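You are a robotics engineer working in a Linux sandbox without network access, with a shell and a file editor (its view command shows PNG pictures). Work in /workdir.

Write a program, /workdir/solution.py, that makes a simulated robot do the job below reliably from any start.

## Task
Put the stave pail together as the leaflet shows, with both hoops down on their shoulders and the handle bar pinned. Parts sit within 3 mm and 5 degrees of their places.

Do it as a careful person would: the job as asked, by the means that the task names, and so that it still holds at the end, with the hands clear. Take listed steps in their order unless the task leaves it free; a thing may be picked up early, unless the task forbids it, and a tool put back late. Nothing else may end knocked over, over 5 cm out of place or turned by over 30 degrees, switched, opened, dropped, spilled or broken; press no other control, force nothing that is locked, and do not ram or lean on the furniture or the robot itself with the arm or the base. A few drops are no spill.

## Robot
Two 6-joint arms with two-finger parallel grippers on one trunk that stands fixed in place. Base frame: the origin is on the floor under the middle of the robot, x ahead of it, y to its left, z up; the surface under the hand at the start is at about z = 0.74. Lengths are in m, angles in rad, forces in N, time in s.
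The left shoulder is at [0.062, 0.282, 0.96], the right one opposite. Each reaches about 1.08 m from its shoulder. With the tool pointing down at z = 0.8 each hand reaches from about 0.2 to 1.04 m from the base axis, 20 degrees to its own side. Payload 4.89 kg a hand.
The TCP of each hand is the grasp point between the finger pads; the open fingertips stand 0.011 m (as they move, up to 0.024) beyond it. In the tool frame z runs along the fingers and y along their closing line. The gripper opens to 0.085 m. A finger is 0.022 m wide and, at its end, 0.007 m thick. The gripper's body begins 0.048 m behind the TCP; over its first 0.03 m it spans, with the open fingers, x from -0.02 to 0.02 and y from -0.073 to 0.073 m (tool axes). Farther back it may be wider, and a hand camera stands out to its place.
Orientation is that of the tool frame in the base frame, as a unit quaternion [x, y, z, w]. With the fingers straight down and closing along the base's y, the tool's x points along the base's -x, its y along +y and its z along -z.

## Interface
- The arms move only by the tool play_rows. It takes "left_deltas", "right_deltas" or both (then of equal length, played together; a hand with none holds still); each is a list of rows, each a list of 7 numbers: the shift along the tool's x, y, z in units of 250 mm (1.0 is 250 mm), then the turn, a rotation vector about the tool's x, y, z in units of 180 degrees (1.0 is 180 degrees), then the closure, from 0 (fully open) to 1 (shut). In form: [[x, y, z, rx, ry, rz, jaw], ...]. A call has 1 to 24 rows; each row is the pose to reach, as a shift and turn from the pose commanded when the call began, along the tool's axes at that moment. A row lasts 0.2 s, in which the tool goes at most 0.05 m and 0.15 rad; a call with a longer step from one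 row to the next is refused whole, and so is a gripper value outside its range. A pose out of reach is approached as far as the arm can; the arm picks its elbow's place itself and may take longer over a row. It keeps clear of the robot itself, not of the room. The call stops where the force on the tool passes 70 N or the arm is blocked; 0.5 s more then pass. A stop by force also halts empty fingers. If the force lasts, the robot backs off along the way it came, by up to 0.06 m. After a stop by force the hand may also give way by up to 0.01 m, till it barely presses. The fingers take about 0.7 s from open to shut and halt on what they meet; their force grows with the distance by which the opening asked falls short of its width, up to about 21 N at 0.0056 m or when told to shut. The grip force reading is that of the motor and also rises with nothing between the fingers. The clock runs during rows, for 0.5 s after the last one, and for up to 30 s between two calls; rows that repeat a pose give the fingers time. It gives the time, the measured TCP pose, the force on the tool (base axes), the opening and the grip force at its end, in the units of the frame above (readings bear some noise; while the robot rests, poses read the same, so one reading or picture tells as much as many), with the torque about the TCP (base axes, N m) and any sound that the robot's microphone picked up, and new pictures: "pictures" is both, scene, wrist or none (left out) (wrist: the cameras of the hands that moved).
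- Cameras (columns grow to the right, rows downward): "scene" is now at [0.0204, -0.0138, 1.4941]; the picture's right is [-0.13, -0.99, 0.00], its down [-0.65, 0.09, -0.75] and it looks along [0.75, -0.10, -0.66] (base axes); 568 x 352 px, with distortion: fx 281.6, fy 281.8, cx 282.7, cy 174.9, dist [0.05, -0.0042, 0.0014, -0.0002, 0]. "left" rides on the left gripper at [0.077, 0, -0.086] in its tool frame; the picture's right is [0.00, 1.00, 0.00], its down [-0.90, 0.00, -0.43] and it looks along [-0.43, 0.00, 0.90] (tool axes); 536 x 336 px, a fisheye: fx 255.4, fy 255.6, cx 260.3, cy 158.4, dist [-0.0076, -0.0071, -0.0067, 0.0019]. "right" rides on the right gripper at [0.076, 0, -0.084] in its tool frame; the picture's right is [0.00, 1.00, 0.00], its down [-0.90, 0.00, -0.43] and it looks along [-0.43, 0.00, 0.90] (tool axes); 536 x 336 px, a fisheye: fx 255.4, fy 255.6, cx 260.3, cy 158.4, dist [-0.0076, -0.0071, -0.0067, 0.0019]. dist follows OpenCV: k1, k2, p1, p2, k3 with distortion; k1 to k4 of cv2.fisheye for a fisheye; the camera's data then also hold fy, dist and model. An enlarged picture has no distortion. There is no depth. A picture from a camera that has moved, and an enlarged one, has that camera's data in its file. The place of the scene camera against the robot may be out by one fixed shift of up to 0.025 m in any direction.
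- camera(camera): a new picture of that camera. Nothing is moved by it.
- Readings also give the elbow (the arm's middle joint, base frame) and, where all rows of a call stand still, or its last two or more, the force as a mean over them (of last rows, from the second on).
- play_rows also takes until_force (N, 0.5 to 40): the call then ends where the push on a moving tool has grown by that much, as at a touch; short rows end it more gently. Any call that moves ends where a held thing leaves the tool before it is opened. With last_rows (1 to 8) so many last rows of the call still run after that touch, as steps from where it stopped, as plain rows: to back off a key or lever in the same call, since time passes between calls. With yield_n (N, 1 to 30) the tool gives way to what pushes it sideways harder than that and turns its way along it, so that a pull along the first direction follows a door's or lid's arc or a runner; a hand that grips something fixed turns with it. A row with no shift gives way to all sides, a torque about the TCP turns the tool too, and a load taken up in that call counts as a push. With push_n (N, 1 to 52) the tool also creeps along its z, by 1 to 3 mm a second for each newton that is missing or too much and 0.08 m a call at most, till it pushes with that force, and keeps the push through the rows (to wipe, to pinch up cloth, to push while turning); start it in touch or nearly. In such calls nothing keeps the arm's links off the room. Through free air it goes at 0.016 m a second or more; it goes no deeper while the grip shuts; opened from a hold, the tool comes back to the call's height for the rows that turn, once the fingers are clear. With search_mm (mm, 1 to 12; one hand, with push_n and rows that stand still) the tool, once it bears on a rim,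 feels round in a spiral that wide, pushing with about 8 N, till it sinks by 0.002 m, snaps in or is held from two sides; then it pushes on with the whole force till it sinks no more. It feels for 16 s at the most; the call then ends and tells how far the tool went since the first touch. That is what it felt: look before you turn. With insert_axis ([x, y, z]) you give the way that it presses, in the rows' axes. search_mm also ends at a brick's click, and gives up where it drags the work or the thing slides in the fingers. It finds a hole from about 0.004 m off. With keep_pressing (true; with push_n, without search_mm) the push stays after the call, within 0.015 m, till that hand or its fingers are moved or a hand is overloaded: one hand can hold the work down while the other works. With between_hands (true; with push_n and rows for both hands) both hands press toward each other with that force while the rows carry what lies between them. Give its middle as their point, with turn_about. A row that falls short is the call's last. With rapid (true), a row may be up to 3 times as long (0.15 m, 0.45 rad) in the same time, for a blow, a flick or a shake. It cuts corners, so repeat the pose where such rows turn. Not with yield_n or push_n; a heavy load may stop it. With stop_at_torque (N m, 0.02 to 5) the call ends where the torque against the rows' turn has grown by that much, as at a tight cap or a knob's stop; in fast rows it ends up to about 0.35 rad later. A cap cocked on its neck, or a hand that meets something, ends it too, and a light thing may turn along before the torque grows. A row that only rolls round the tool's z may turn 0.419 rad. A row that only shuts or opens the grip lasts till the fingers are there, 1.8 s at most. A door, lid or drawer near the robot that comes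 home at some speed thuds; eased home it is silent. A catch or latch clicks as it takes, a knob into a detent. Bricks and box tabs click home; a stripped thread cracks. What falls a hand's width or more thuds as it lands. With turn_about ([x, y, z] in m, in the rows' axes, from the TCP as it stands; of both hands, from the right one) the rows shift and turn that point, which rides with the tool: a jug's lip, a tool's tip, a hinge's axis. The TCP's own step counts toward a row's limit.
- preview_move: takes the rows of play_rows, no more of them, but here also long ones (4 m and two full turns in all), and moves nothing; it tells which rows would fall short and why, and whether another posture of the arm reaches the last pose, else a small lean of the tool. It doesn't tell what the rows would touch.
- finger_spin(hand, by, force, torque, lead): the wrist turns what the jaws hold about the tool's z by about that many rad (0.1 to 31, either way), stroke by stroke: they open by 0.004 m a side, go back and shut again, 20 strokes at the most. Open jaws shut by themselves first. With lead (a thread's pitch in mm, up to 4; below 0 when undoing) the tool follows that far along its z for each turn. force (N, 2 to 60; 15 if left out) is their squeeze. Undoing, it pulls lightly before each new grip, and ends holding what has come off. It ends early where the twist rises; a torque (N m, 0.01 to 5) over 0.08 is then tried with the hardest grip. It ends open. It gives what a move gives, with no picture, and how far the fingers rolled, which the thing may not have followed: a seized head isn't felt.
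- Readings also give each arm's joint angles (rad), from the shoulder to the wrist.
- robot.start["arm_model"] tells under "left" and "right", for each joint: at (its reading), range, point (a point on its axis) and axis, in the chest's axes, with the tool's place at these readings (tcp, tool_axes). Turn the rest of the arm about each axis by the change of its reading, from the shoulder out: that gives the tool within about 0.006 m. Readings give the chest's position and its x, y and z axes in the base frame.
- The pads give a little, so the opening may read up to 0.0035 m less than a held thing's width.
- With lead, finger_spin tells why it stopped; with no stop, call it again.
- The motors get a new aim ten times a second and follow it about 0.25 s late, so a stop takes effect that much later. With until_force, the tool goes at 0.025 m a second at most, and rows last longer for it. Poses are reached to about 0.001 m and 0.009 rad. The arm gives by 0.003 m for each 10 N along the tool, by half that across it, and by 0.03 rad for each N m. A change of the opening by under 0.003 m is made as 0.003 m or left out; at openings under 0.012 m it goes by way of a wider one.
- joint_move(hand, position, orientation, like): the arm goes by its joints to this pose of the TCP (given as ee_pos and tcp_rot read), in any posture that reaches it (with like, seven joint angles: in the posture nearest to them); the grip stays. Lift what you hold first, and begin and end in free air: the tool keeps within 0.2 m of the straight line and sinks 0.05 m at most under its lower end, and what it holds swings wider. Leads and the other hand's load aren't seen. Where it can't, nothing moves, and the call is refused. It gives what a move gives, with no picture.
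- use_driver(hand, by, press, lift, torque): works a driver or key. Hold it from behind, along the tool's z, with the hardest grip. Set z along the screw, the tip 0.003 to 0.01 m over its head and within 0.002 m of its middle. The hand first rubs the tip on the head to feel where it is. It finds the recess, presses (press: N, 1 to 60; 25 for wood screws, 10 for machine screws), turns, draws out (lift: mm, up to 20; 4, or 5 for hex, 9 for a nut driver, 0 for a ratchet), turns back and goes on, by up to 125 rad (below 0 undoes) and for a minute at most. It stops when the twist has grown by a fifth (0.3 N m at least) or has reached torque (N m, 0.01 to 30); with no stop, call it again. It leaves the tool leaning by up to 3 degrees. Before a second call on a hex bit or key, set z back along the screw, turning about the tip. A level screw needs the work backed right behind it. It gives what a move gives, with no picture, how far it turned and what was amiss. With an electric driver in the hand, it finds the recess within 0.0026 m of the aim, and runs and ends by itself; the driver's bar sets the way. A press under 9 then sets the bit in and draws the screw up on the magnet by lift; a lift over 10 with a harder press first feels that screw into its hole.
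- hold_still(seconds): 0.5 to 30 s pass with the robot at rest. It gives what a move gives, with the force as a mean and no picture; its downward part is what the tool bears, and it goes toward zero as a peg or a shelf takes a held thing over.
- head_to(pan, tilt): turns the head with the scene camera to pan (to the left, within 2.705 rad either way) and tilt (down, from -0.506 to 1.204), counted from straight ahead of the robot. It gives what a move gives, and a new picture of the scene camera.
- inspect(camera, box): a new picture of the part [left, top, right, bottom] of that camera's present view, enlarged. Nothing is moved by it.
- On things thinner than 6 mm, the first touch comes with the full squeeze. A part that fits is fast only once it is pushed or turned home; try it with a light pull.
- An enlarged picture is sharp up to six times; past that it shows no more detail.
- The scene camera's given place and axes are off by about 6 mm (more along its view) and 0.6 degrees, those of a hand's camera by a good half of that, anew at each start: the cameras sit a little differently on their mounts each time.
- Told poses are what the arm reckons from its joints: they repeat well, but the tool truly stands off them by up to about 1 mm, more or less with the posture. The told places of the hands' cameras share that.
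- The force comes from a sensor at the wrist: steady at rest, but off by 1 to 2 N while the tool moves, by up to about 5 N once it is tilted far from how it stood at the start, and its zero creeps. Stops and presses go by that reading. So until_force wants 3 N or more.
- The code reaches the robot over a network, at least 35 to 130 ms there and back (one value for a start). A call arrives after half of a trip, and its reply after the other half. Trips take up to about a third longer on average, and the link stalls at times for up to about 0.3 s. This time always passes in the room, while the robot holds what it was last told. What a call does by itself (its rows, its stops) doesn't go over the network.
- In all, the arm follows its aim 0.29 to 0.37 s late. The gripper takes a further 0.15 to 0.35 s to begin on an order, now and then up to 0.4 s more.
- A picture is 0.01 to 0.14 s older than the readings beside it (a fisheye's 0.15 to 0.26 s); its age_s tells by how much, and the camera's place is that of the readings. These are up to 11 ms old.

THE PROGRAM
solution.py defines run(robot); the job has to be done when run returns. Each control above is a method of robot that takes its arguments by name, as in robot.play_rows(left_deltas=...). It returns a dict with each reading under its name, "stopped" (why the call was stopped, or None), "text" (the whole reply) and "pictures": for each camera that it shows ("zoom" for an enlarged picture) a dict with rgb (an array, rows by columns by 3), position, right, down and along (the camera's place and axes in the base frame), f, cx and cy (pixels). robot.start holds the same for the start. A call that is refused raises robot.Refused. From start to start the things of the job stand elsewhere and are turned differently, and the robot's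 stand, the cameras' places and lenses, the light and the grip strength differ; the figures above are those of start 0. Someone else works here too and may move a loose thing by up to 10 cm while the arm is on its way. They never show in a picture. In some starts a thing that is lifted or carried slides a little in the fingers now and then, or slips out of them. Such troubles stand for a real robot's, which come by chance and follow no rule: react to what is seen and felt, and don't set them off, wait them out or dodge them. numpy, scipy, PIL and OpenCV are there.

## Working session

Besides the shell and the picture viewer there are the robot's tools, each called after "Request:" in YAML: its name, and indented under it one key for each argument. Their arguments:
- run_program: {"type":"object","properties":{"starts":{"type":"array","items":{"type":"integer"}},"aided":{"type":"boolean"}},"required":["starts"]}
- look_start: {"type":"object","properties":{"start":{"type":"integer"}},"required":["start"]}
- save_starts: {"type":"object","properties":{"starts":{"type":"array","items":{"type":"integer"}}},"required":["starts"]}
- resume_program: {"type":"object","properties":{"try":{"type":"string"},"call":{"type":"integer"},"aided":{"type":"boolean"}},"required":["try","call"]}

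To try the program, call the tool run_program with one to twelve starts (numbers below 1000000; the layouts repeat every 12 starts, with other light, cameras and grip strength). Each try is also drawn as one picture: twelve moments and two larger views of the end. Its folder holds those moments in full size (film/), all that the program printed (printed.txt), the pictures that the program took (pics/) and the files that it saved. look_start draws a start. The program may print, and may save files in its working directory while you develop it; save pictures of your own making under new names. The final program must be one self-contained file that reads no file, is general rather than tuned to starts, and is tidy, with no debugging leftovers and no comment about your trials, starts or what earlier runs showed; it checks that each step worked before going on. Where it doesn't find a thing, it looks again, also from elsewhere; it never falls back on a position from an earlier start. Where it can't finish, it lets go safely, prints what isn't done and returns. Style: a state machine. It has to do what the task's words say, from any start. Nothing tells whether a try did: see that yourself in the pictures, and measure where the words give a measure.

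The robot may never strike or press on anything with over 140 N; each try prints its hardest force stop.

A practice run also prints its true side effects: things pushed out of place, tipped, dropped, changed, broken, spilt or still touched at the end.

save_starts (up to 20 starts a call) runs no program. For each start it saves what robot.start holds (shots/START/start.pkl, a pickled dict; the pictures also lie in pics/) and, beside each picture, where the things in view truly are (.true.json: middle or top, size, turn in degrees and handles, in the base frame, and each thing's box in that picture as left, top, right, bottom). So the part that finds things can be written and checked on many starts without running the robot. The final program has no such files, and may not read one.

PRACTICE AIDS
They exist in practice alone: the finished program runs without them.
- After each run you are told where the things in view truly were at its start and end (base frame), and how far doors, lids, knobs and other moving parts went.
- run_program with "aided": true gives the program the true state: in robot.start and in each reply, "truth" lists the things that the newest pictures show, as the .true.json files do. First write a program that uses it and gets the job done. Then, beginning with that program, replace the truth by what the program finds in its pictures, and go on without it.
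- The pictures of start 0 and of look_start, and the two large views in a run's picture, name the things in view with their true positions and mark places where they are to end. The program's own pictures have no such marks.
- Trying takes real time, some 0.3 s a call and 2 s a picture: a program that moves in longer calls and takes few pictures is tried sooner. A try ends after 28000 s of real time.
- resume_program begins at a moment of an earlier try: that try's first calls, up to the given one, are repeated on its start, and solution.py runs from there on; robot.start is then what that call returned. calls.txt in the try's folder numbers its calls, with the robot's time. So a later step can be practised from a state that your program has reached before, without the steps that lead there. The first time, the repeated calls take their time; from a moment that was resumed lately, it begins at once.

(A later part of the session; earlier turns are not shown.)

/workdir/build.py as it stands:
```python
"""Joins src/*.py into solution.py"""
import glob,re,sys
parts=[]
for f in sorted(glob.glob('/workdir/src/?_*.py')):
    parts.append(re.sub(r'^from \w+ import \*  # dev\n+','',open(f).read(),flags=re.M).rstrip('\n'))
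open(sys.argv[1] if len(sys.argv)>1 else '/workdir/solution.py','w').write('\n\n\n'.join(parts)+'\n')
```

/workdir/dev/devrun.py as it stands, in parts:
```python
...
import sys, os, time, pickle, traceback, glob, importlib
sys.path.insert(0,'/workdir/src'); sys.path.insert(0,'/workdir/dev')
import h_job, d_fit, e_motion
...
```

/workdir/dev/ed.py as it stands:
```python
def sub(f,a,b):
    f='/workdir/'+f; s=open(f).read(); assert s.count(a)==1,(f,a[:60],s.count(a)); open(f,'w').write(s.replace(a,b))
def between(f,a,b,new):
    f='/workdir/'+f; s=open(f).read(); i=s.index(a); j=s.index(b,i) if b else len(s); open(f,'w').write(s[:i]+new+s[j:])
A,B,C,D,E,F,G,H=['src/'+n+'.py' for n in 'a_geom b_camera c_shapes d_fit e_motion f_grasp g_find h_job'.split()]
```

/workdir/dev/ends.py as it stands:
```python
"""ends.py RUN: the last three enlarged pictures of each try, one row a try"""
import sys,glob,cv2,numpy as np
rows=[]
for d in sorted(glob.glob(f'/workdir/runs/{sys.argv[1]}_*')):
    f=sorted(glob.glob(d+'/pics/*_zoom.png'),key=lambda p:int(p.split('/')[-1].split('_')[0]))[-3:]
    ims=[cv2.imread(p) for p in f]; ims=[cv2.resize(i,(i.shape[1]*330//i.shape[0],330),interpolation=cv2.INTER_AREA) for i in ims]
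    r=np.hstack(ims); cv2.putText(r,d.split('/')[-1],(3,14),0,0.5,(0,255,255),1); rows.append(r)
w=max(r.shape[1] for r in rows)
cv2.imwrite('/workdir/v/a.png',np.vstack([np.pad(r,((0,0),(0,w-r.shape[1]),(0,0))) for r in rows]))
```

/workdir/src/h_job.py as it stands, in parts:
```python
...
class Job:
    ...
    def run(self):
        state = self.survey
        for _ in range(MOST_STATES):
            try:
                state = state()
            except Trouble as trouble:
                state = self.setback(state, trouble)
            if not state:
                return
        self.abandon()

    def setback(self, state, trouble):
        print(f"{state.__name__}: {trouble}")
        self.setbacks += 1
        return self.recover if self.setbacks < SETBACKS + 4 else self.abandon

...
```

```bash
cd /workdir && python - <<'E'
import sys; sys.path.insert(0,'/workdir/dev')
from ed import *
sub(H,'''            except Trouble as trouble:
                state = self.setback(state, trouble)
''','''            except (Trouble, ValueError, cv2.error, self.rig.robot.Refused) as trouble:
                state = self.setback(state, trouble)
''')
E
cat dev/devrun.py dev/fresh.py; time dev/dryall 2>&1 | cut -c1-220 | tail -40
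```

```text
"""Dev harness: logs, checkpoints for resume_program, oracle survey."""
import os
for _k in('OMP_NUM_THREADS','OPENBLAS_NUM_THREADS'): os.environ[_k]='1'
import sys, os, time, pickle, traceback, glob, importlib
sys.path.insert(0,'/workdir/src'); sys.path.insert(0,'/workdir/dev')
import h_job, d_fit, e_motion
from h_job import *
np.set_printoptions(precision=4,suppress=True,linewidth=200)
LOG=None; T0=time.process_time()
def log(*a):
    global LOG
    if LOG is None: LOG=open('log.txt','a')
    print(*a,file=LOG,flush=True)
class Proxy:
    def __init__(s,robot,n=0): s.r=robot; s.n=n; s.start=robot.start; s.Refused=robot.Refused; s.clock=0; s.truth=None; s.last=None
    def __getattr__(s,name):
        if name.startswith('__'): raise AttributeError(name)
        f=getattr(s.r,name)
        def call(**k):
            s.n+=1; r=f(**k); s.clock=r.get('clock',s.clock)
            if r.get('truth'): s.truth=r['truth']
            if 'clock' in r: s.last=r
            if r.get('stopped'):
                h='left' if 'left_deltas' in k else 'right'
                log('   stop',s.n,r['stopped'][:150].replace('the force on the tool changed by as much as was asked','touch')[:90],h[0],np.round(r[h+'_force'],1),np.round(r[h+'_ee_pos'],4))
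            if name=='play_rows':
                h='left' if 'left_deltas' in k else 'right'; rows=k[h+'_deltas']
                if len(rows)==2 and rows[0][6]==1 and abs(rows[0][0])+abs(rows[0][2])<1e-9: log('   closed',s.n,round(r[h+'_gripper_width']*1000,1),np.round(r[h+'_force'],1))
            snd=[l for l in r['text'].split('\n') if 'sound' in l or 'heard' in l or 'microphone' in l]
            if snd: log('   SOUND',s.n,snd)
            return r
        return call
def slim(v):
    import copy
    w=copy.copy(v); w.cache={k:x for k,x in v.cache.items() if k=='gain'}; return w
View.__getstate__=lambda s:{**s.__dict__,'cache':{k:x for k,x in s.cache.items() if k=='gain'}}
def _thing_state(s): return {**s.__dict__,'shape':None if s.kind in SHAPES else s.shape}
def _thing_set(s,d): s.__dict__.update(d); s.shape=s.shape or SHAPES[s.kind]
Thing.__getstate__=_thing_state; Thing.__setstate__=_thing_set
Rig.__getstate__=lambda s:{**s.__dict__,'robot':None}
def mm(d): return (np.asarray(d)*1000).round(1)
def install(job):
    """log every adjust with pictures"""
    orig=d_fit.adjust
    def adj(unknowns,views,others=(),*a,**k):
        if not job.verbose: return orig(unknowns,views,others,*a,**k)
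        n=job.rig.robot.n
        pickle.dump((unknowns,views,list(others),a,k),open(f'adj_{n:04d}.pkl','wb'))
        r=orig(unknowns,views,others,*a,**k)
        log(f'   adj {n}',len(views),'views',' | '.join(f'{u.things[0].kind} {mm(twist(u.start,u.pivot))} s={u.things[0].score:.2f} v={u.things[0].visible:.0f}' for u in unknowns[:3]))
        return r
    h_job.adjust=adj
    upd=Survey.update
    def update(s):
        pickle.dump((s.world,s.views,s.joined),open(f'survey_{job.rig.robot.n:04d}.pkl','wb')); upd(s)
    Survey.update=update
def compare(job):
    tr=job.rig.robot.truth
    if not tr: return
    K={'pail bottom':'bottom','short stave':'short','long stave':'long','wide hoop':'wide','narrow hoop':'narrow','handle bar':'bar'}; out=[]
    for t in tr:
        if t['name'] not in K: continue
        c=job.world.of_kind(K[t['name']]); e=min([np.linalg.norm(x.middle-t['centre']) for x in c]+[9])
        if e>0.003: out.append((K[t['name']],t['centre'],t['tilt'],round(e*1000)))
    if out: log('   OFF',out)
class DevJob(Job):
    verbose=True; most=7
    def retry(s,reason):
        log(f'!! retry [{s.rig.robot.n}] {reason}', s.arm.load and mm(twist(s.pail.place(s.slot)@s.way[0 if 'shifted' in reason else -1],s.arm.load.T))); return Job.retry(s,reason)
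    def is_down(s):
        r=Job.is_down(s); log('   down',r,mm(twist(s.pail.place(s.slot),s.arm.load.T))); return r
    def step(s,state):
        r=s.rig.robot
        pickle.dump((s,state.__name__),open(f'ck_{r.n:04d}.pkl','wb'))
        extra=''; n=state.__name__
        if n=='pick': p=s.plan; extra=f'{p.arm.side} {p.thing.kind} {p.thing.middle.round(3)} final={p.grasp.final} cost={p.cost:.1f} along={p.grasp.T[:3,2].round(2)} closing={p.grasp.T[:3,1].round(2)} z={p.grasp.T[2,3]*1000:.0f} open={p.opening*1000:.0f} park={bool(s.after_parking)}'
        if n in('drag','draw'): p=s.plan; extra=f'{p.arm.side} {p.thing.kind} {p.thing.middle.round(3)} shift={mm(p.shift)} cost={p.cost:.1f}'
        if n.startswith(('set_','straighten')): extra=f'slot {s.slot}'
        log(f'[{r.n}] t={r.clock:.0f} cpu={time.process_time()-T0:.0f} {n} {extra}')
        try: nxt=state()
        except Trouble as t:
            log(f'!! TROUBLE [{r.n}] {n}: {t}',[round(a.width*1000,1) for a in s.rig.arms]); compare(s); nxt=s.setback(state,t); s.ntr=getattr(s,'ntr',0)+1
            if s.ntr>=s.most: log('GIVE UP'); return None
        if n=='survey': log('   found',{k:[round(float(t.score),2) for t in s.world.of_kind(k)] for k in COUNTS},len(s.world.clutter),s.pail and list(s.pail.parts),mm(twist(np.eye(4),s.rig.mounts['scene'].T))); compare(s)
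        if n=='inspect': log('   stray',{k:round(float(s.pail.stray(k))*1000,1) for k in s.pail.parts},'min score',min([(round(float(v.score),2),round(v.visible),str(k)) for k,v in s.pail.parts.items() if v.visible>30]+[(1,)]),{k:round(float(v.score),2) for k,v in s.pail.parts.items() if k not in s.pail.staves}); compare(s)
        if r.truth and n=='inspect' and len(s.pail.parts)>12: log('   truth',[(t['name'][:4],t['centre'],t['tilt']) for t in r.truth if t['name'] in('long stave','pail bottom','handle bar','wide hoop','narrow hoop') and np.linalg.norm(np.array(t['centre'][:2])-s.pail.bottom.middle[:2])<0.09])
        return nxt
def resume(robot,run,call,cls=DevJob):
    job,name=pickle.load(open(f'/workdir/runs/{run}/ck_{call:04d}.pkl','rb'))
    job.__class__=cls; job.rig.robot=Proxy(robot,call)
    return job,getattr(job,name)
def drive(job,state,until=None):
    install(job)
    try:
        while state and not (until and until(job,state)): state=job.step(state)
    except Exception: log(traceback.format_exc()); print(traceback.format_exc()[-300:]); return
    log('END',job.rig.robot.clock)
def fresh(robot,until=None):
    job=DevJob(Proxy(robot)); drive(job,job.survey,until)
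import sys
sys.path.insert(0,'/workdir/dev')
from devrun import *
def run(robot): fresh(robot)
0  Lp0.1/park Ll1.7 Rl6.9/hand Rs0.4 Ls0.4 Ls1.1 Rs1.1 Ls1.5 Ls0.4 Ls0.5 Ls1.1 Rs5.4/hand Rs6.8/hand Lw0.8 Rn0.8 Lb1.0 Lp1.4 cpu 31 motion 409
1  Ls0.0/park/draw[-58, -16]bottom/surv Rl1.7 Rl6.1/hand Ls0.5 Rs0.6 Ls1.1 Ls1.3 Rs2.0 Ls0.4 Rs0.8 Rs1.4 Ls1.7 Rs1.1(choose 9s)/park Rs6.2/hand Lw0.8 Rn0.8 Lb1.1 Rp0.9 cpu 43 motion 430
2  Ll1.7 Ll8.7/hand Ls0.4 Ls0.4 Rs1.0 Rs1.1 Ls1.5 Ls0.4 Rs0.4 Ls1.1 Ls1.1 Rs2.4 Lw0.8 Rn0.8 Lb1.1 Rp1.3 cpu 30 motion 372
3  Ll0.5/park Ls0.0/park Lp0.7/park Ll5.9/hand Rl8.0/hand Ls0.4 Rs0.5 Ls1.1 Ls1.1 Ls1.5 Rs0.4 Ls0.4 Ls1.4 Ls1.9 Ls6.5/hand Lw0.8 Rn0.8 Lb3.4 Lp1.0 cpu 39 motion 456
4 (clear_site 9s)/draw[-67, -19]narrow/surv/drag[-34, 21]long/surv Rl5.9/hand Ll6.4/hand Ls0.5 Rs0.5 Rs1.1 Rs1.1 Ls1.5 Rs0.3 Ls0.4 Rs1.1 Ls1.3 Rs2.1 Rw0.8 Rn0.8 Lb1.1 Rp1.4 cpu 44 motion 400
5  Ll6.6/hand Ll6.7/hand Rs0.4 Ls0.4 Ls1.1 Ls1.1 Ls1.5 Rs0.3 Ls0.4 Rs1.0 Rs1.1 Rs1.5 Lw0.8 Rn0.8 Rb5.0/hand Rp1.3 cpu 27 motion 357
6  Ls0.0/park(clear_site 10s)/drag[40, -6]short/surv Ls0.7/park/drag[40, -5]short/surv Rs0.0/park/drag[28, -28]long/surv/drag[39, 8]short/surv Rp0.5/park Ll6.0/hand Rl6.0/hand Ls0.4 Rs0.4 Rs1.1 Ls1.1 Rs1.5 Rs0.4 Ls0.4 Rs
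7  Lp0.1/park/draw[-30, 0]bottom/surv Rl6.6/hand/drag[22, 34]long/surv Ll6.5/hand Rs0.5 Ls0.5 Rs1.2 Ls1.3 Rs2.1 Ls0.4 Ls0.4 Ls1.1 Rs2.1 Rs7.1/hand Rw0.8 Rn0.8 Rb5.0/hand Lp1.0 cpu 39 motion 470
8  Rl1.7 Ll6.4/hand Rs0.4 Ls0.4 Ls1.1 Ls1.1 Ls1.5 Rs0.4 Ls0.4 Rs1.1 Rs1.2 Rs5.6/hand Lw0.8 Rn0.8 Lb2.0 Rp1.0 cpu 29 motion 358
9  Rl6.0/hand Ll6.1/hand Ls0.4 Rs0.5 Ls1.1 Ls1.2 Ls1.7 Rs0.4 Ls0.4 Rs1.1 Ls1.5 Rs7.6/hand Lw0.8 Rn0.8 Lb1.1 Rp3.4 cpu 33 motion 414
10  Ll1.9 Rl6.2/hand Rs0.4 Ls0.4 Ls1.1 Rs1.1 Ls1.5 Ls0.4 Rs0.4 Ls1.1 Ls1.1 Ls2.1 Lw0.8 Rn0.8 Lb1.1 Lp2.3 cpu 27 motion 357
11  Rl6.3/hand Ll7.2/hand Ls0.4 Ls0.4 Ls1.1 Ls1.1 Rs1.5 Rs0.4 Ls0.4 Rs1.1 Rs1.1 Ls1.5 Lw0.8 Rn0.8 Rb5.0/hand Lp1.2 cpu 36 motion 389
real	3m47.907s
user	7m18.326s
sys	0m0.752s
```

```bash
cd /workdir && python build.py && cp solution.py dev/built_038.py && wc solution.py && python -c "import solution" && grep -n "dev\|print" solution.py; (while true; do echo $(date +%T) $(free -m | awk 'NR==2{print $3,$7}'); sleep 20; done > /tmp/mem.txt 2>&1 &)
```

```text
  2868  16619 134350 solution.py
485:    """x from the front edge to the back; only the printed sheet has edges."""
2312:        print(f"{state.__name__}: {trouble}")
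2321:        print(f"Once more: {reason}")
2862:            print(f"Not done. Not fitted: {', '.join(missing) or 'none'}. Askew: {', '.join(askew) or 'none'}.")
2864:            print("The pail is together.")
```

Request:
run_program:
  starts: [72,73,74,75]

```text
start 72: the program ran to its end; ended at 1945 s after 1136 calls; force stops 0; side effects: none; picture: runs/038_start72/film.png
truly, at the start (base frame, m): pail bottom middle [0.66, 0.02, 0.754], turned -90.0 degrees; short stave middle [0.796, -0.153, 0.753], turned 1.0 degrees; short stave middle [0.624, -0.158, 0.8], turned -65.0 degrees; short stave middle [0.722, -0.298, 0.809], turned -59.0 degrees; long stave middle [0.845, -0.19, 0.746], turned -171.0 degrees; short stave middle [0.884, -0.072, 0.79], turned -71.0 degrees; short stave middle [0.808, -0.384, 0.8], turned 139.0 degrees; short stave middle [0.818, 0.128, 0.8], turned -122.0 degrees; short stave middle [0.823, 0.213, 0.8], turned 32.0 degrees; short stave middle [0.471, 0.234, 0.8], turned 58.0 degrees; long stave middle [0.793, 0.071, 0.829], turned 26.0 degrees; short stave middle [0.541, -0.077, 0.8], turned -48.0 degrees; short stave middle [0.75, 0.393, 0.8], turned -50.0 degrees; wide hoop middle [0.553, 0.364, 0.752], turned 100.0 degrees; narrow hoop middle [0.545, -0.332, 0.747], turned 112.0 degrees; handle bar middle [0.535, 0.163, 0.747], turned 5.0 degrees
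truly, at the end (base frame, m): pail bottom middle [0.66, 0.02, 0.754], turned -90.0 degrees; short stave middle [0.588, 0.019, 0.814], turned -90.0 degrees; short stave middle [0.723, -0.016, 0.814], turned 59.0 degrees; short stave middle [0.697, -0.042, 0.814], turned 30.0 degrees; long stave middle [0.66, 0.092, 0.843], turned 180.0 degrees; short stave middle [0.598, 0.055, 0.814], turned -119.0 degrees; short stave middle [0.732, 0.02, 0.814], turned 90.0 degrees; short stave middle [0.696, 0.083, 0.814], turned 150.0 degrees; short stave middle [0.625, -0.042, 0.814], turned -30.0 degrees; short stave middle [0.598, -0.016, 0.814], turned -60.0 degrees; long stave middle [0.66, -0.053, 0.843], turned 0.0 degrees; short stave middle [0.722, 0.057, 0.814], turned 121.0 degrees; short stave middle [0.623, 0.081, 0.814], turned -149.0 degrees; wide hoop middle [0.661, 0.02, 0.808], turned 56.0 degrees; narrow hoop middle [0.661, 0.019, 0.85], turned 173.0 degrees; handle bar middle [0.66, 0.014, 0.909], turned -90.0 degrees
park: the pin is not where it should be
pick: the short stave is not where it should be
pick: the fingers did not close on the short stave
pick: the fingers did not close on the short stave
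pick: the fingers did not close on the short stave
The pail is together.

start 73: the program ran to its end; ended at 1178 s after 751 calls; force stops 0; side effects: none; picture: runs/038_start73/film.png
truly, at the start (base frame, m): pail bottom middle [0.835, 0.038, 0.754], turned -87.0 degrees; short stave middle [0.98, -0.344, 0.8], turned 7.0 degrees; short stave middle [0.786, -0.147, 0.8], turned 152.0 degrees; short stave middle [0.705, 0.041, 0.8], turned -84.0 degrees; long stave middle [0.719, -0.133, 0.829], turned 22.0 degrees; short stave middle [0.588, 0.105, 0.8], turned -80.0 degrees; short stave middle [1.043, -0.244, 0.8], turned 80.0 degrees; short stave middle [0.957, 0.424, 0.8], turned -86.0 degrees; short stave middle [0.699, 0.123, 0.8], turned -156.0 degrees; short stave middle [0.886, 0.413, 0.8], turned -33.0 degrees; long stave middle [0.764, 0.195, 0.761], turned 116.0 degrees; short stave middle [0.968, -0.105, 0.8], turned -128.0 degrees; short stave middle [0.696, -0.055, 0.8], turned 150.0 degrees; wide hoop middle [0.656, 0.303, 0.752], turned 79.0 degrees; narrow hoop middle [0.673, -0.284, 0.747], turned 178.0 degrees; handle bar middle [0.639, 0.071, 0.747], turned -91.0 degrees
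truly, at the end (base frame, m): pail bottom middle [0.775, 0.031, 0.754], turned -79.0 degrees; short stave middle [0.751, -0.037, 0.814], turned -19.0 degrees; short stave middle [0.728, 0.085, 0.814], turned -139.0 degrees; short stave middle [0.843, 0.008, 0.814], turned 70.0 degrees; long stave middle [0.789, -0.039, 0.843], turned 11.0 degrees; short stave middle [0.829, 0.078, 0.814], turned 131.0 degrees; short stave middle [0.705, 0.018, 0.814], turned -79.0 degrees; short stave middle [0.707, 0.055, 0.814], turned -109.0 degrees; short stave middle [0.823, -0.023, 0.814], turned 40.0 degrees; short stave middle [0.845, 0.045, 0.814], turned 101.0 degrees; long stave middle [0.761, 0.102, 0.843], turned -169.0 degrees; short stave middle [0.721, -0.016, 0.814], turned -50.0 degrees; short stave middle [0.798, 0.099, 0.814], turned 161.0 degrees; wide hoop middle [0.775, 0.032, 0.808], turned 30.0 degrees; narrow hoop middle [0.774, 0.031, 0.849], turned 144.0 degrees; handle bar middle [0.777, 0.027, 0.909], turned -78.0 degrees
Once more: the stave is not down in the groove
Once more: the stave is not down in the groove
carry: stopped in row 11 (right hand): the held thing left the tool; the commanded pose is now the measured one
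pick: the fingers did not close on the short stave
park: the short stave is not where it should be
The pail is together.

start 74: the program ran to its end; ended at 795 s after 560 calls; force stops 0; side effects: none; picture: runs/038_start74/film.png
truly, at the start (base frame, m): pail bottom middle [0.681, 0.1, 0.754], turned 79.0 degrees; short stave middle [0.88, -0.048, 0.8], turned 72.0 degrees; short stave middle [0.668, -0.039, 0.8], turned 42.0 degrees; short stave middle [0.781, -0.312, 0.8], turned -37.0 degrees; long stave middle [0.77, -0.092, 0.838], turned -171.0 degrees; short stave middle [0.618, -0.125, 0.8], turned 30.0 degrees; short stave middle [0.591, -0.051, 0.8], turned 25.0 degrees; short stave middle [0.834, 0.007, 0.8], turned 7.0 degrees; short stave middle [0.845, 0.095, 0.8], turned -36.0 degrees; short stave middle [0.882, 0.305, 0.8], turned 38.0 degrees; long stave middle [0.891, 0.396, 0.746], turned -23.0 degrees; short stave middle [0.873, 0.458, 0.8], turned -50.0 degrees; short stave middle [0.82, 0.294, 0.809], turned -85.0 degrees; wide hoop middle [0.58, 0.383, 0.752], turned -59.0 degrees; narrow hoop middle [0.588, -0.267, 0.747], turned 167.0 degrees; handle bar middle [0.531, 0.149, 0.747], turned -89.0 degrees
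truly, at the end (base frame, m): pail bottom middle [0.681, 0.1, 0.754], turned 79.0 degrees; short stave middle [0.614, 0.077, 0.814], turned -71.0 degrees; short stave middle [0.611, 0.114, 0.814], turned -101.0 degrees; short stave middle [0.659, 0.168, 0.814], turned -161.0 degrees; long stave middle [0.696, 0.17, 0.843], turned 168.0 degrees; short stave middle [0.736, 0.053, 0.814], turned 48.0 degrees; short stave middle [0.749, 0.123, 0.814], turned 108.0 degrees; short stave middle [0.752, 0.086, 0.814], turned 78.0 degrees; short stave middle [0.634, 0.046, 0.814], turned -41.0 degrees; short stave middle [0.705, 0.032, 0.814], turned 18.0 degrees; long stave middle [0.668, 0.028, 0.843], turned -11.0 degrees; short stave middle [0.628, 0.148, 0.814], turned -131.0 degrees; short stave middle [0.729, 0.154, 0.814], turned 138.0 degrees; wide hoop middle [0.683, 0.1, 0.808], turned -39.0 degrees; narrow hoop middle [0.682, 0.099, 0.85], turned -146.0 degrees; handle bar middle [0.681, 0.094, 0.909], turned -101.0 degrees
pick: the wide hoop is not where it should be
The pail is together.

start 75: the program ran to its end; ended at 1399 s after 911 calls; force stops 0; side effects: none; picture: runs/038_start75/film.png
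truly, at the start (base frame, m): pail bottom middle [0.76, 0.07, 0.754], turned -90.0 degrees; short stave middle [0.918, -0.286, 0.8], turned -170.0 degrees; short stave middle [0.94, 0.015, 0.8], turned 110.0 degrees; short stave middle [0.685, -0.059, 0.8], turned 45.0 degrees; long stave middle [0.963, -0.162, 0.746], turned -153.0 degrees; short stave middle [0.763, -0.06, 0.8], turned -18.0 degrees; short stave middle [0.718, 0.221, 0.8], turned 169.0 degrees; short stave middle [0.855, 0.201, 0.8], turned -127.0 degrees; short stave middle [0.651, 0.279, 0.8], turned 66.0 degrees; short stave middle [0.804, 0.503, 0.747], turned 178.0 degrees; long stave middle [0.795, 0.121, 0.776], turned 86.0 degrees; short stave middle [0.571, 0.025, 0.8], turned 158.0 degrees; short stave middle [0.92, 0.17, 0.8], turned -84.0 degrees; wide hoop middle [0.644, 0.425, 0.752], turned -92.0 degrees; narrow hoop middle [0.655, -0.21, 0.747], turned -99.0 degrees; handle bar middle [0.638, 0.133, 0.747], turned 87.0 degrees
truly, at the end (base frame, m): pail bottom middle [0.76, 0.07, 0.754], turned -90.0 degrees; short stave middle [0.725, 0.132, 0.814], turned -150.0 degrees; short stave middle [0.688, 0.071, 0.814], turned -90.0 degrees; short stave middle [0.796, 0.008, 0.814], turned 30.0 degrees; long stave middle [0.76, 0.142, 0.843], turned 179.0 degrees; short stave middle [0.832, 0.069, 0.814], turned 90.0 degrees; short stave middle [0.822, 0.034, 0.814], turned 60.0 degrees; short stave middle [0.822, 0.106, 0.814], turned 120.0 degrees; short stave middle [0.723, 0.009, 0.814], turned -30.0 degrees; short stave middle [0.697, 0.035, 0.814], turned -60.0 degrees; long stave middle [0.76, -0.002, 0.843], turned 0.0 degrees; short stave middle [0.796, 0.132, 0.814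], turned 150.0 degrees; short stave middle [0.698, 0.107, 0.814], turned -121.0 degrees; wide hoop middle [0.759, 0.07, 0.808], turned -154.0 degrees; narrow hoop middle [0.76, 0.069, 0.85], turned -116.0 degrees; handle bar middle [0.76, 0.065, 0.909], turned -90.0 degrees
hand_over: stopped in row 11 (right hand): the held thing left the tool; the commanded pose is now the measured one
Once more: the narrow hoop has shifted in the hand
Once more: the pin has shifted in the hand
Once more: the pin has shifted in the hand
carry: the pin can't be fitted as it is held
Once more: the pin has shifted in the hand
Once more: the pin has shifted in the hand
Once more: the pin is not down in its hole
Once more: the pin is not down in its hole
carry: the pin can't be fitted as it is held
Once more: the pin has shifted in the hand
The pail is together.
```

```bash
cd /workdir && sort -k2 -n /tmp/mem.txt | tail -2 && python dev/ends.py 038 && ls runs/038_start72 && head -5 runs/038_start72/calls.txt
```

```text
08:17:26 1211 2773
08:13:26 1224 2760
calls.txt
film
film.png
pics
printed.txt
solution.py
1 1.1 s head_to
2 1.3 s camera
3 4.0 s play_rows
4 6.2 s play_rows
5 6.3 s camera
```

View /workdir/v/a.png

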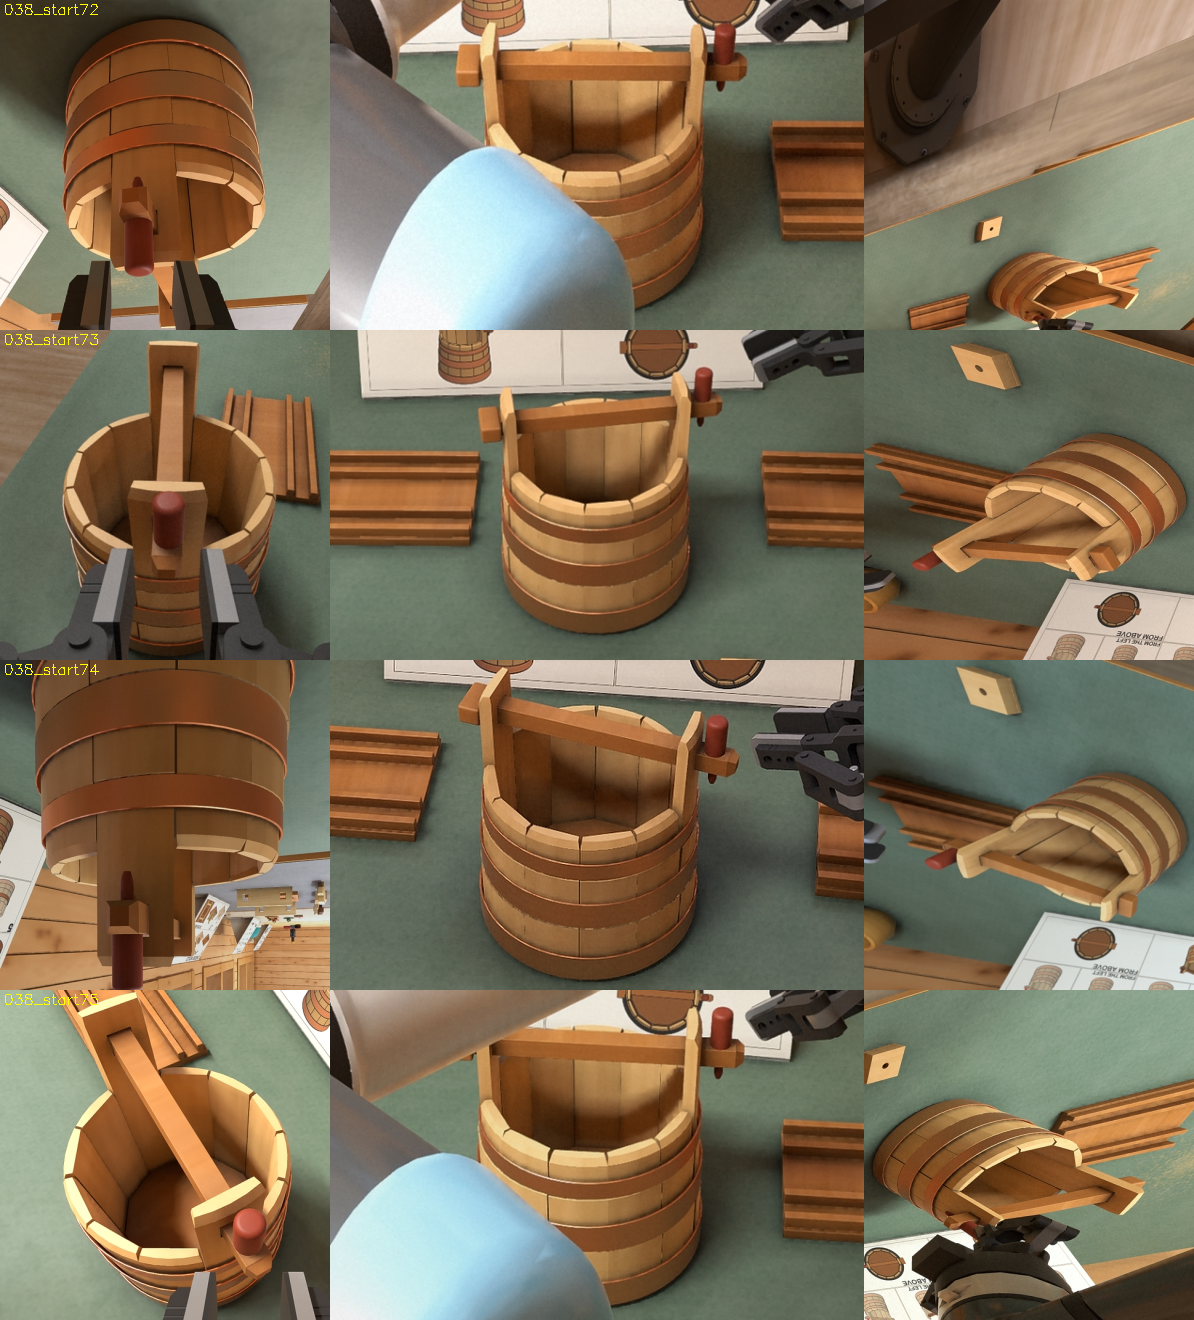

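```bash
cd /workdir && cat dev/show.py; tail -190 runs/038_start75/calls.txt | awk '{printf "%s:%s:%s ", $1,$2,substr($4,1,4)}'; echo; ls runs/038_start75/pics | tail -8
```

```text
"""show.py RUN call[,call..] [height]: redo logged adjusts and draw them"""
import sys; sys.path.insert(0,'/workdir/dev')
from devrun import *
from common import draw,save
def panel(run,n,H=420,redo=True):
    unknowns,views,others,a,k=pickle.load(open(f'/workdir/runs/{run}/adj_{n:04d}.pkl','rb'))
    if redo: d_fit.adjust(unknowns,views,others,*a,**k)
    th=[t for u in unknowns for t in u.things]; ims=[]
    for v in views:
        im=draw(v,th,others,scale=2); ims.append(cv2.resize(im,(im.shape[1]*H//im.shape[0],H),interpolation=cv2.INTER_AREA))
    im=np.hstack(ims); cv2.putText(im,str(n),(3,14),0,0.5,(255,255,0),1); return im
def grid(ims,W=1700):
    rows=[[]]
    for im in ims:
        if sum(i.shape[1] for i in rows[-1])+im.shape[1]>W and rows[-1]: rows.append([])
        rows[-1].append(im)
    rows=[np.hstack(r) for r in rows]; w=max(r.shape[1] for r in rows)
    return np.vstack([np.pad(r,((0,0),(0,w-r.shape[1]),(0,0))) for r in rows])
if __name__=='__main__':
    H=int(sys.argv[3]) if len(sys.argv)>3 else 420
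    save(grid([panel(sys.argv[1],int(n),H) for n in sys.argv[2].split(',')]))
722:1111.1:came 723:1113.8:play 724:1113.8:came 725:1117.7:play 726:1119.5:play 727:1119.6:came 728:1122.2:play 729:1122.3:came 730:1124.3:play 731:1124.4:came 732:1126.7:play 733:1126.8:came 734:1129.0:play 735:1129.1:came 736:1130.9:play 737:1131.0:came 738:1134.2:play 739:1134.3:came 740:1137.6:play 741:1137.7:came 742:1143.4:play 743:1145.9:play 744:1146.0:came 745:1147.2:play 746:1151.0:play 747:1173.5:head 748:1173.6:came 749:1174.7:insp 750:1174.8:insp 751:1174.8:insp 752:1175.2:insp 753:1175.3:insp 754:1175.4:insp 755:1179.6:play 756:1182.7:play 757:1182.7:insp 758:1182.8:insp 759:1182.9:insp 760:1184.6:play 761:1186.5:play 762:1188.2:play 763:1189.5:play 764:1189.6:insp 765:1189.7:insp 766:1189.8:insp 767:1196.5:play 768:1199.0:play 769:1199.1:insp 770:1199.2:insp 771:1199.3:insp 772:1201.5:play 773:1201.6:insp 774:1201.7:insp 775:1201.8:insp 776:1204.1:play 777:1204.2:insp 778:1204.3:insp 779:1204.4:insp 780:1206.0:play 781:1207.3:play 782:1207.4:insp 783:1207.5:insp 784:1207.6:insp 785:1209.4:play 786:1210.7:play 787:1210.8:insp 788:1210.8:insp 789:1211.1:insp 790:1213.9:play 791:1215.1:play 792:1215.2:insp 793:1215.3:insp 794:1215.4:insp 795:1217.0:play 796:1218.3:play 797:1218.4:insp 798:1218.5:insp 799:1218.6:insp 800:1220.6:play 801:1222.1:play 802:1222.2:insp 803:1222.3:insp 804:1222.4:insp 805:1225.9:play 806:1226.1:insp 807:1226.2:insp 808:1226.2:insp 809:1227.8:play 810:1233.7:play 811:1236.0:play 812:1237.3:play 813:1239.6:play 814:1241.1:play 815:1242.6:play 816:1243.8:play 817:1247.0:play 818:1248.1:play 819:1249.9:play 820:1250.1:came 821:1252.7:play 822:1253.0:came 823:1255.2:play 824:1255.2:came 825:1257.5:play 826:1257.6:came 827:1259.6:play 828:1259.7:came 829:1261.5:play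 830:1261.6:came 831:1263.9:play 832:1264.0:came 833:1267.2:play 834:1267.3:came 835:1269.3:play 836:1269.4:came 837:1272.7:play 838:1272.8:came 839:1278.6:play 840:1281.1:play 841:1281.2:came 842:1284.0:play 843:1284.1:came 844:1288.0:play 845:1289.8:play 846:1289.8:came 847:1292.5:play 848:1292.6:came 849:1294.6:play 850:1294.7:came 851:1296.9:play 852:1297.0:came 853:1299.2:play 854:1299.5:came 855:1301.3:play 856:1301.4:came 857:1304.6:play 858:1304.7:came 859:1307.9:play 860:1307.9:came 861:1313.7:play 862:1316.2:play 863:1316.3:came 864:1317.4:play 865:1321.3:play 866:1350.1:head 867:1350.2:came 868:1351.2:insp 869:1351.3:insp 870:1351.4:insp 871:1351.8:insp 872:1351.9:insp 873:1352.1:insp 874:1355.8:play 875:1359.3:play 876:1359.4:insp 877:1359.5:insp 878:1359.6:insp 879:1361.3:play 880:1363.2:play 881:1364.7:play 882:1366.0:play 883:1366.0:insp 884:1366.2:insp 885:1366.3:insp 886:1372.9:play 887:1375.6:play 888:1375.7:insp 889:1375.8:insp 890:1375.9:insp 891:1378.1:play 892:1378.2:insp 893:1378.2:insp 894:1378.3:insp 895:1380.0:play 896:1381.3:play 897:1381.4:insp 898:1381.5:insp 899:1381.6:insp 900:1383.3:play 901:1386.4:play 902:1386.5:insp 903:1386.6:insp 904:1386.7:insp 905:1389.2:play 906:1390.7:play 907:1390.8:insp 908:1390.9:insp 909:1391.0:insp 910:1393.8:play 911:1398.9:play 
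957_zoom.json
957_zoom.png
960_zoom.json
960_zoom.png
961_zoom.json
961_zoom.png
962_zoom.json
962_zoom.png
```

```bash
cd /workdir && cat > dev/zs.py <<'E'
"""zs.py RUN first last [H] [pick]: enlarged pictures by file number; pick = which of each triple (e.g. 01)"""
import sys,glob,cv2,numpy as np
run,a,b=sys.argv[1],int(sys.argv[2]),int(sys.argv[3]); H=int(sys.argv[4]) if len(sys.argv)>4 else 260; pick=sys.argv[5] if len(sys.argv)>5 else '012'
fs=sorted((int(p.split('/')[-1].split('_')[0]),p) for p in glob.glob(f'/workdir/runs/{run}/pics/*_zoom.png'))
fs=[(n,p) for n,p in fs if a<=n<=b]; out=[];k=0;prev=-9
for n,p in fs:
    k=k+1 if n==prev+1 and k<2 else 0; prev=n
    if str(k) in pick:
        i=cv2.imread(p); i=cv2.resize(i,(i.shape[1]*H//i.shape[0],H),interpolation=cv2.INTER_AREA); cv2.putText(i,str(n),(3,14),0,0.5,(0,255,255),1); out.append(i)
rows=[[]]
for im in out:
    if sum(i.shape[1] for i in rows[-1])+im.shape[1]>1750 and rows[-1]: rows.append([])
    rows[-1].append(im)
rows=[np.hstack(r) for r in rows]; w=max(r.shape[1] for r in rows)
cv2.imwrite('/workdir/v/a.png',np.vstack([np.pad(r,((0,0),(0,w-r.shape[1]),(0,0))) for r in rows]))
E
ls runs/038_start75/pics/*zoom.png | sed 's/.*\///; s/_.*//' | sort -n | tail -120 | tr '\n' ' '; python dev/zs.py 038_start75 800 962 230 01
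```

```text
635 638 639 640 645 646 647 650 651 652 654 655 656 659 660 661 665 666 667 671 672 673 678 679 680 683 684 685 688 690 691 697 698 699 704 705 706 712 713 714 718 719 720 725 726 730 731 732 734 735 736 737 738 739 800 801 802 803 804 805 808 809 810 815 816 817 820 821 822 824 825 826 828 829 830 833 834 835 838 839 840 843 844 845 848 849 850 853 854 855 857 858 859 921 922 923 924 925 926 929 930 931 936 937 938 941 942 943 945 946 947 950 951 952 955 956 957 960 961 962 
```

```bash
cd /workdir && python dev/zs.py 038_start75 808 962 230 01; cp v/a.png v/b.png; python dev/zs.py 038_start75 671 739 230 01
```

```text
(no output)
```

View /workdir/v/a.png

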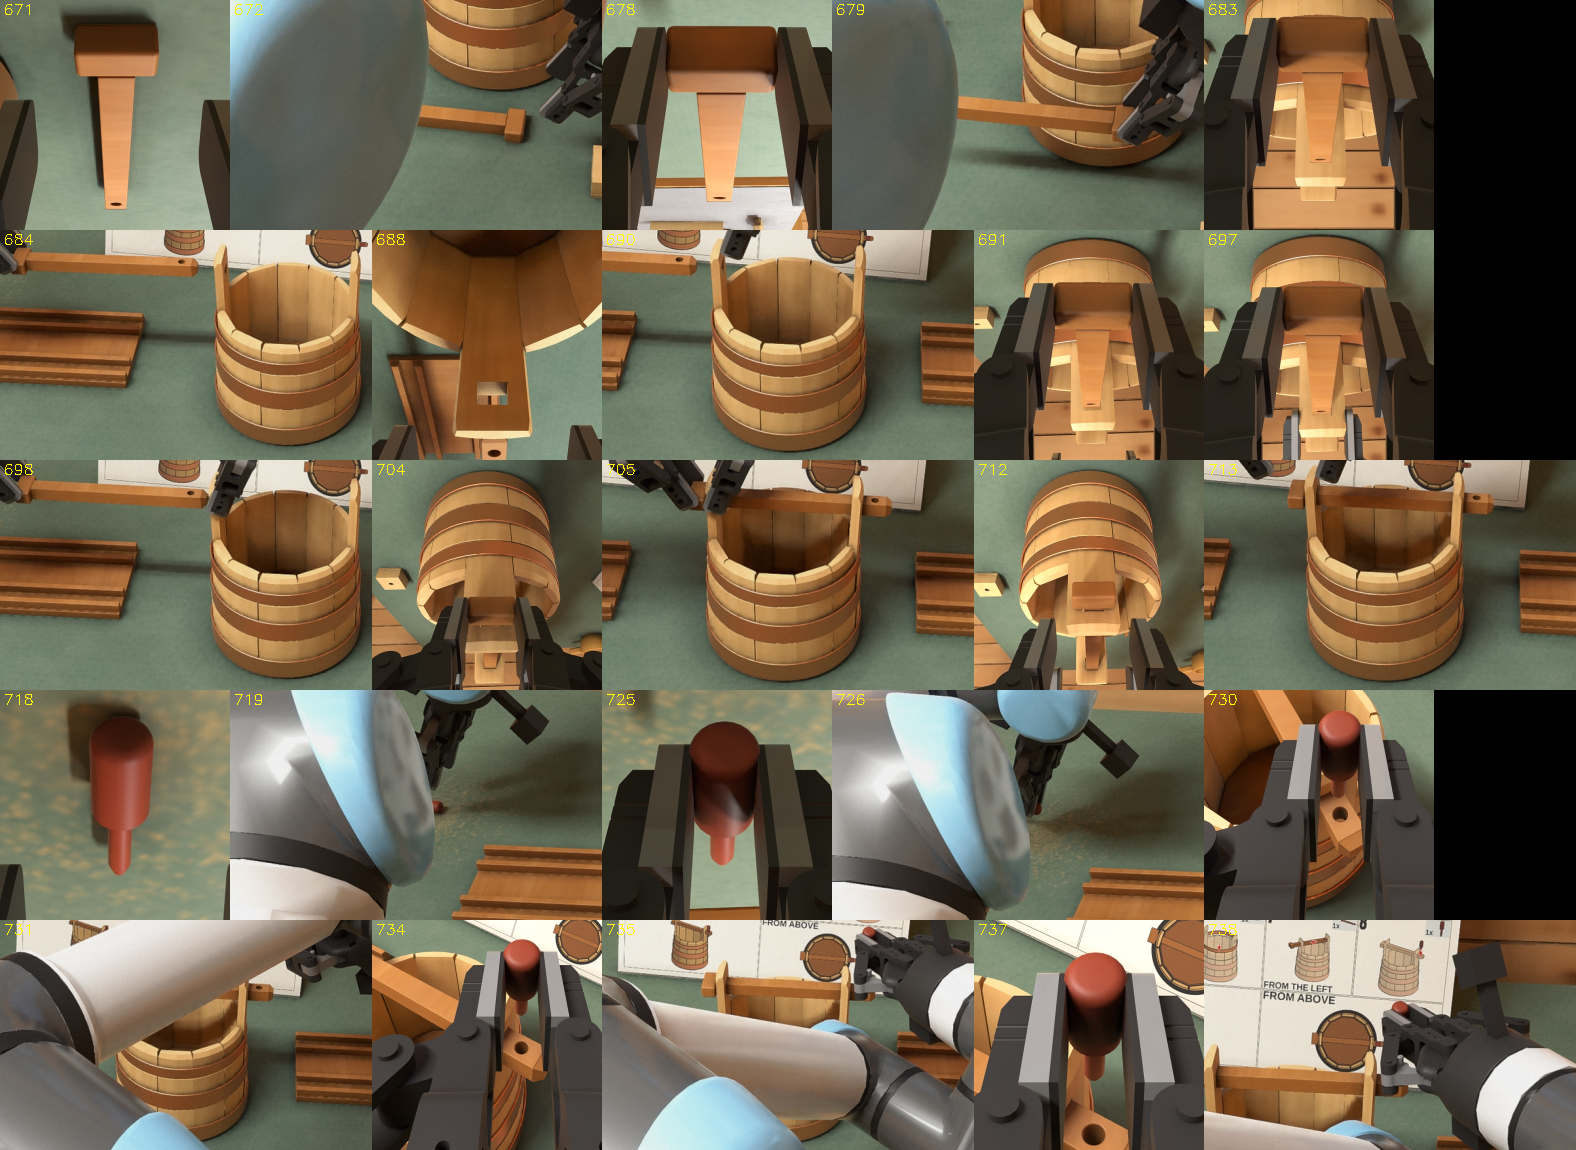

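View /workdir/v/b.png

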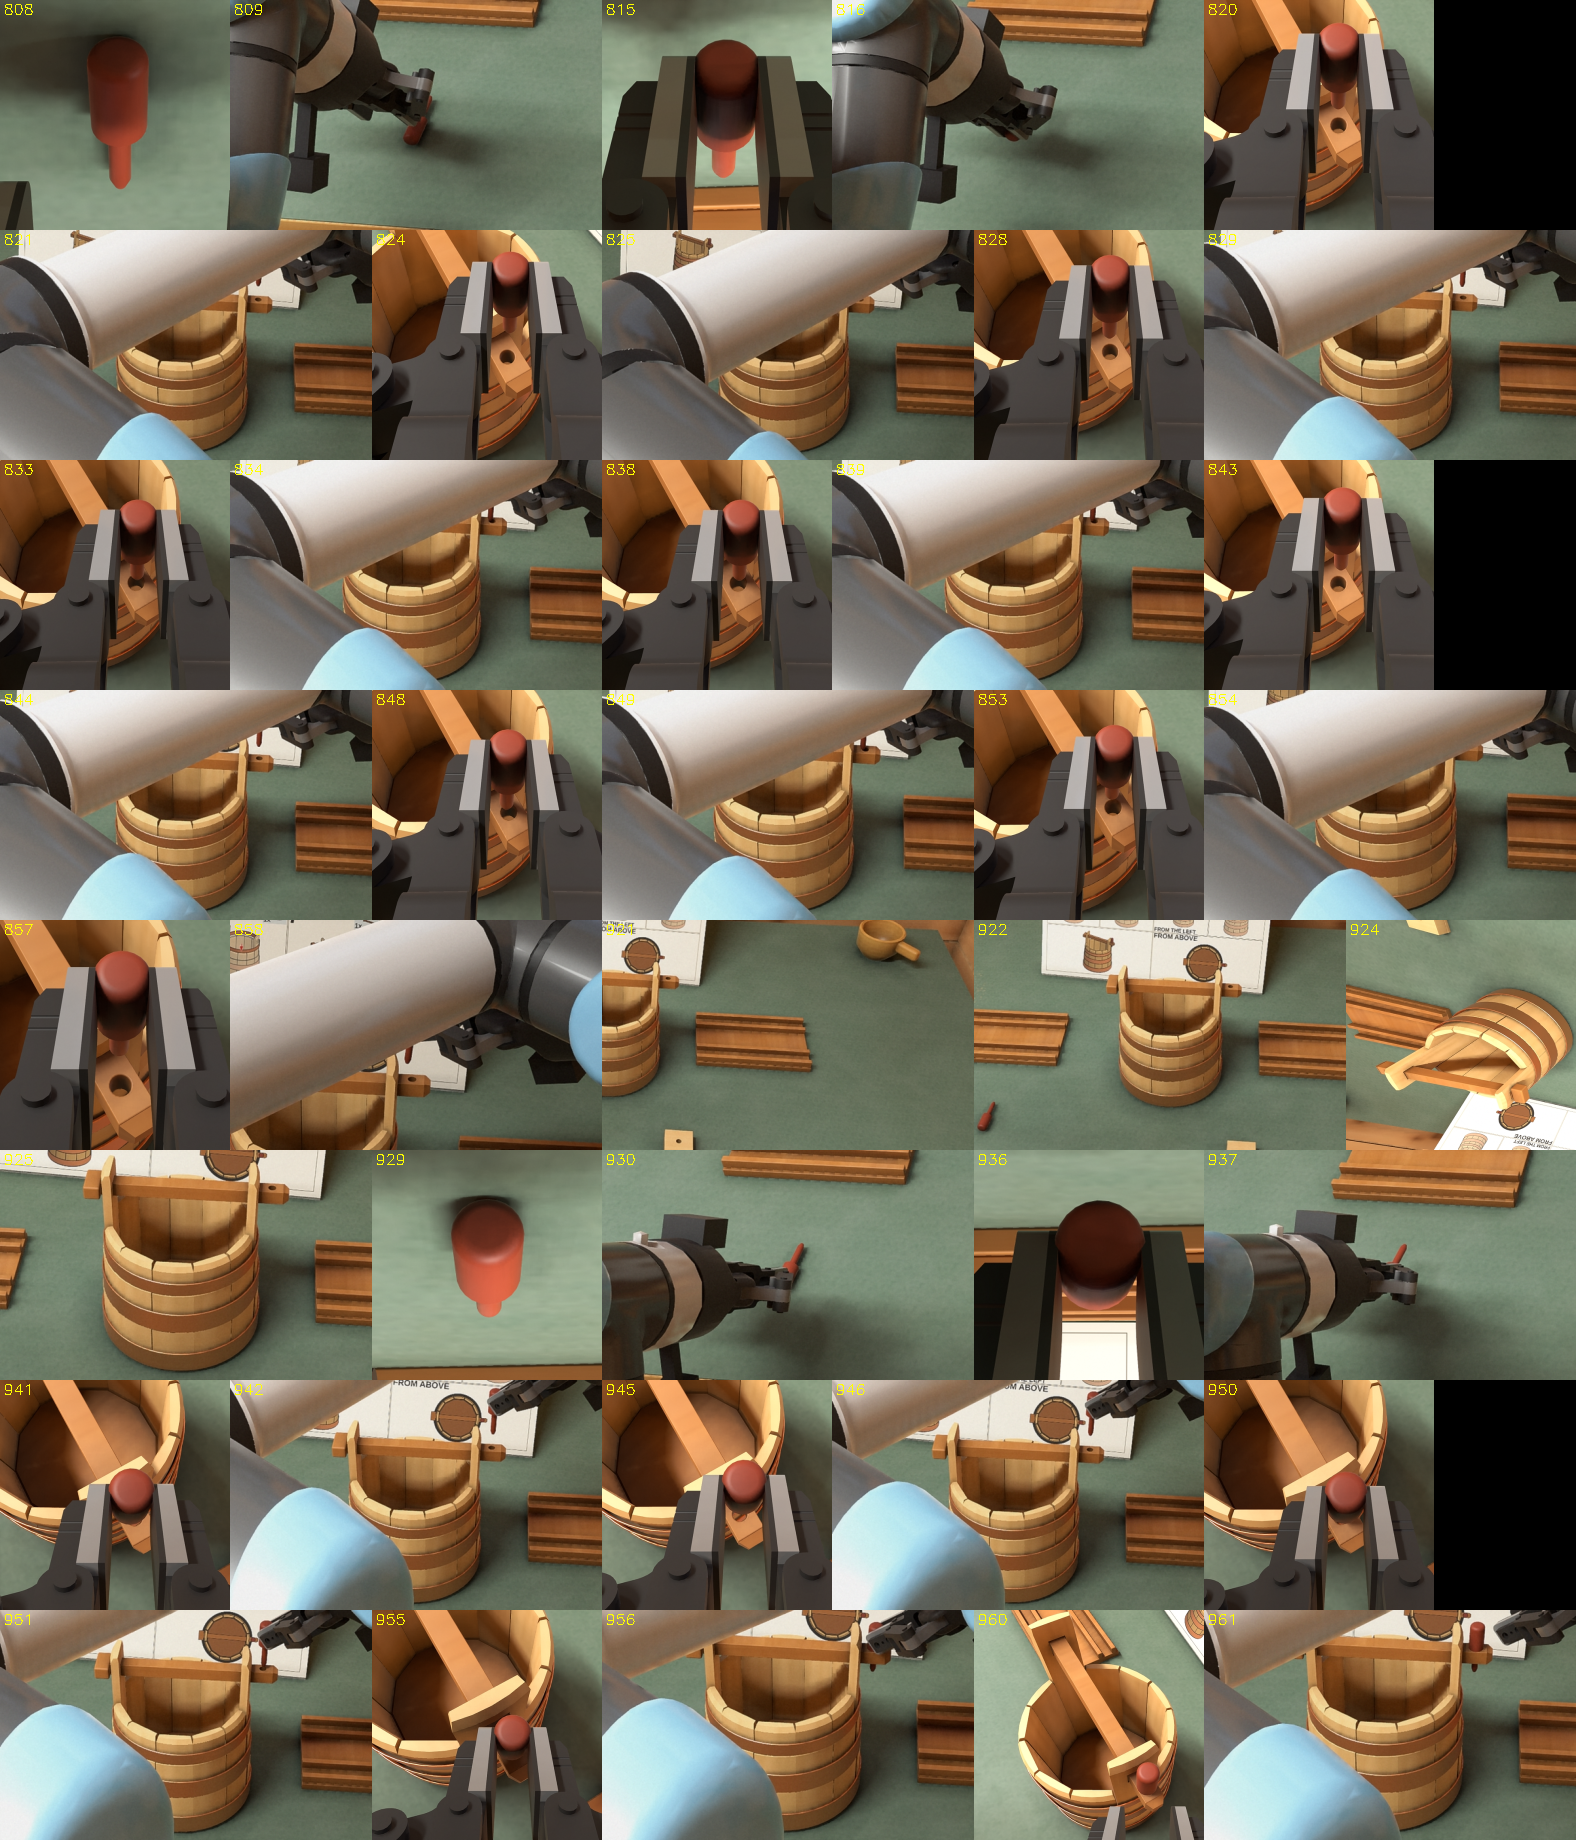

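```bash
cd /workdir && python dev/zs.py 038_start75 725 862 300 2
```

```text
(no output)
```

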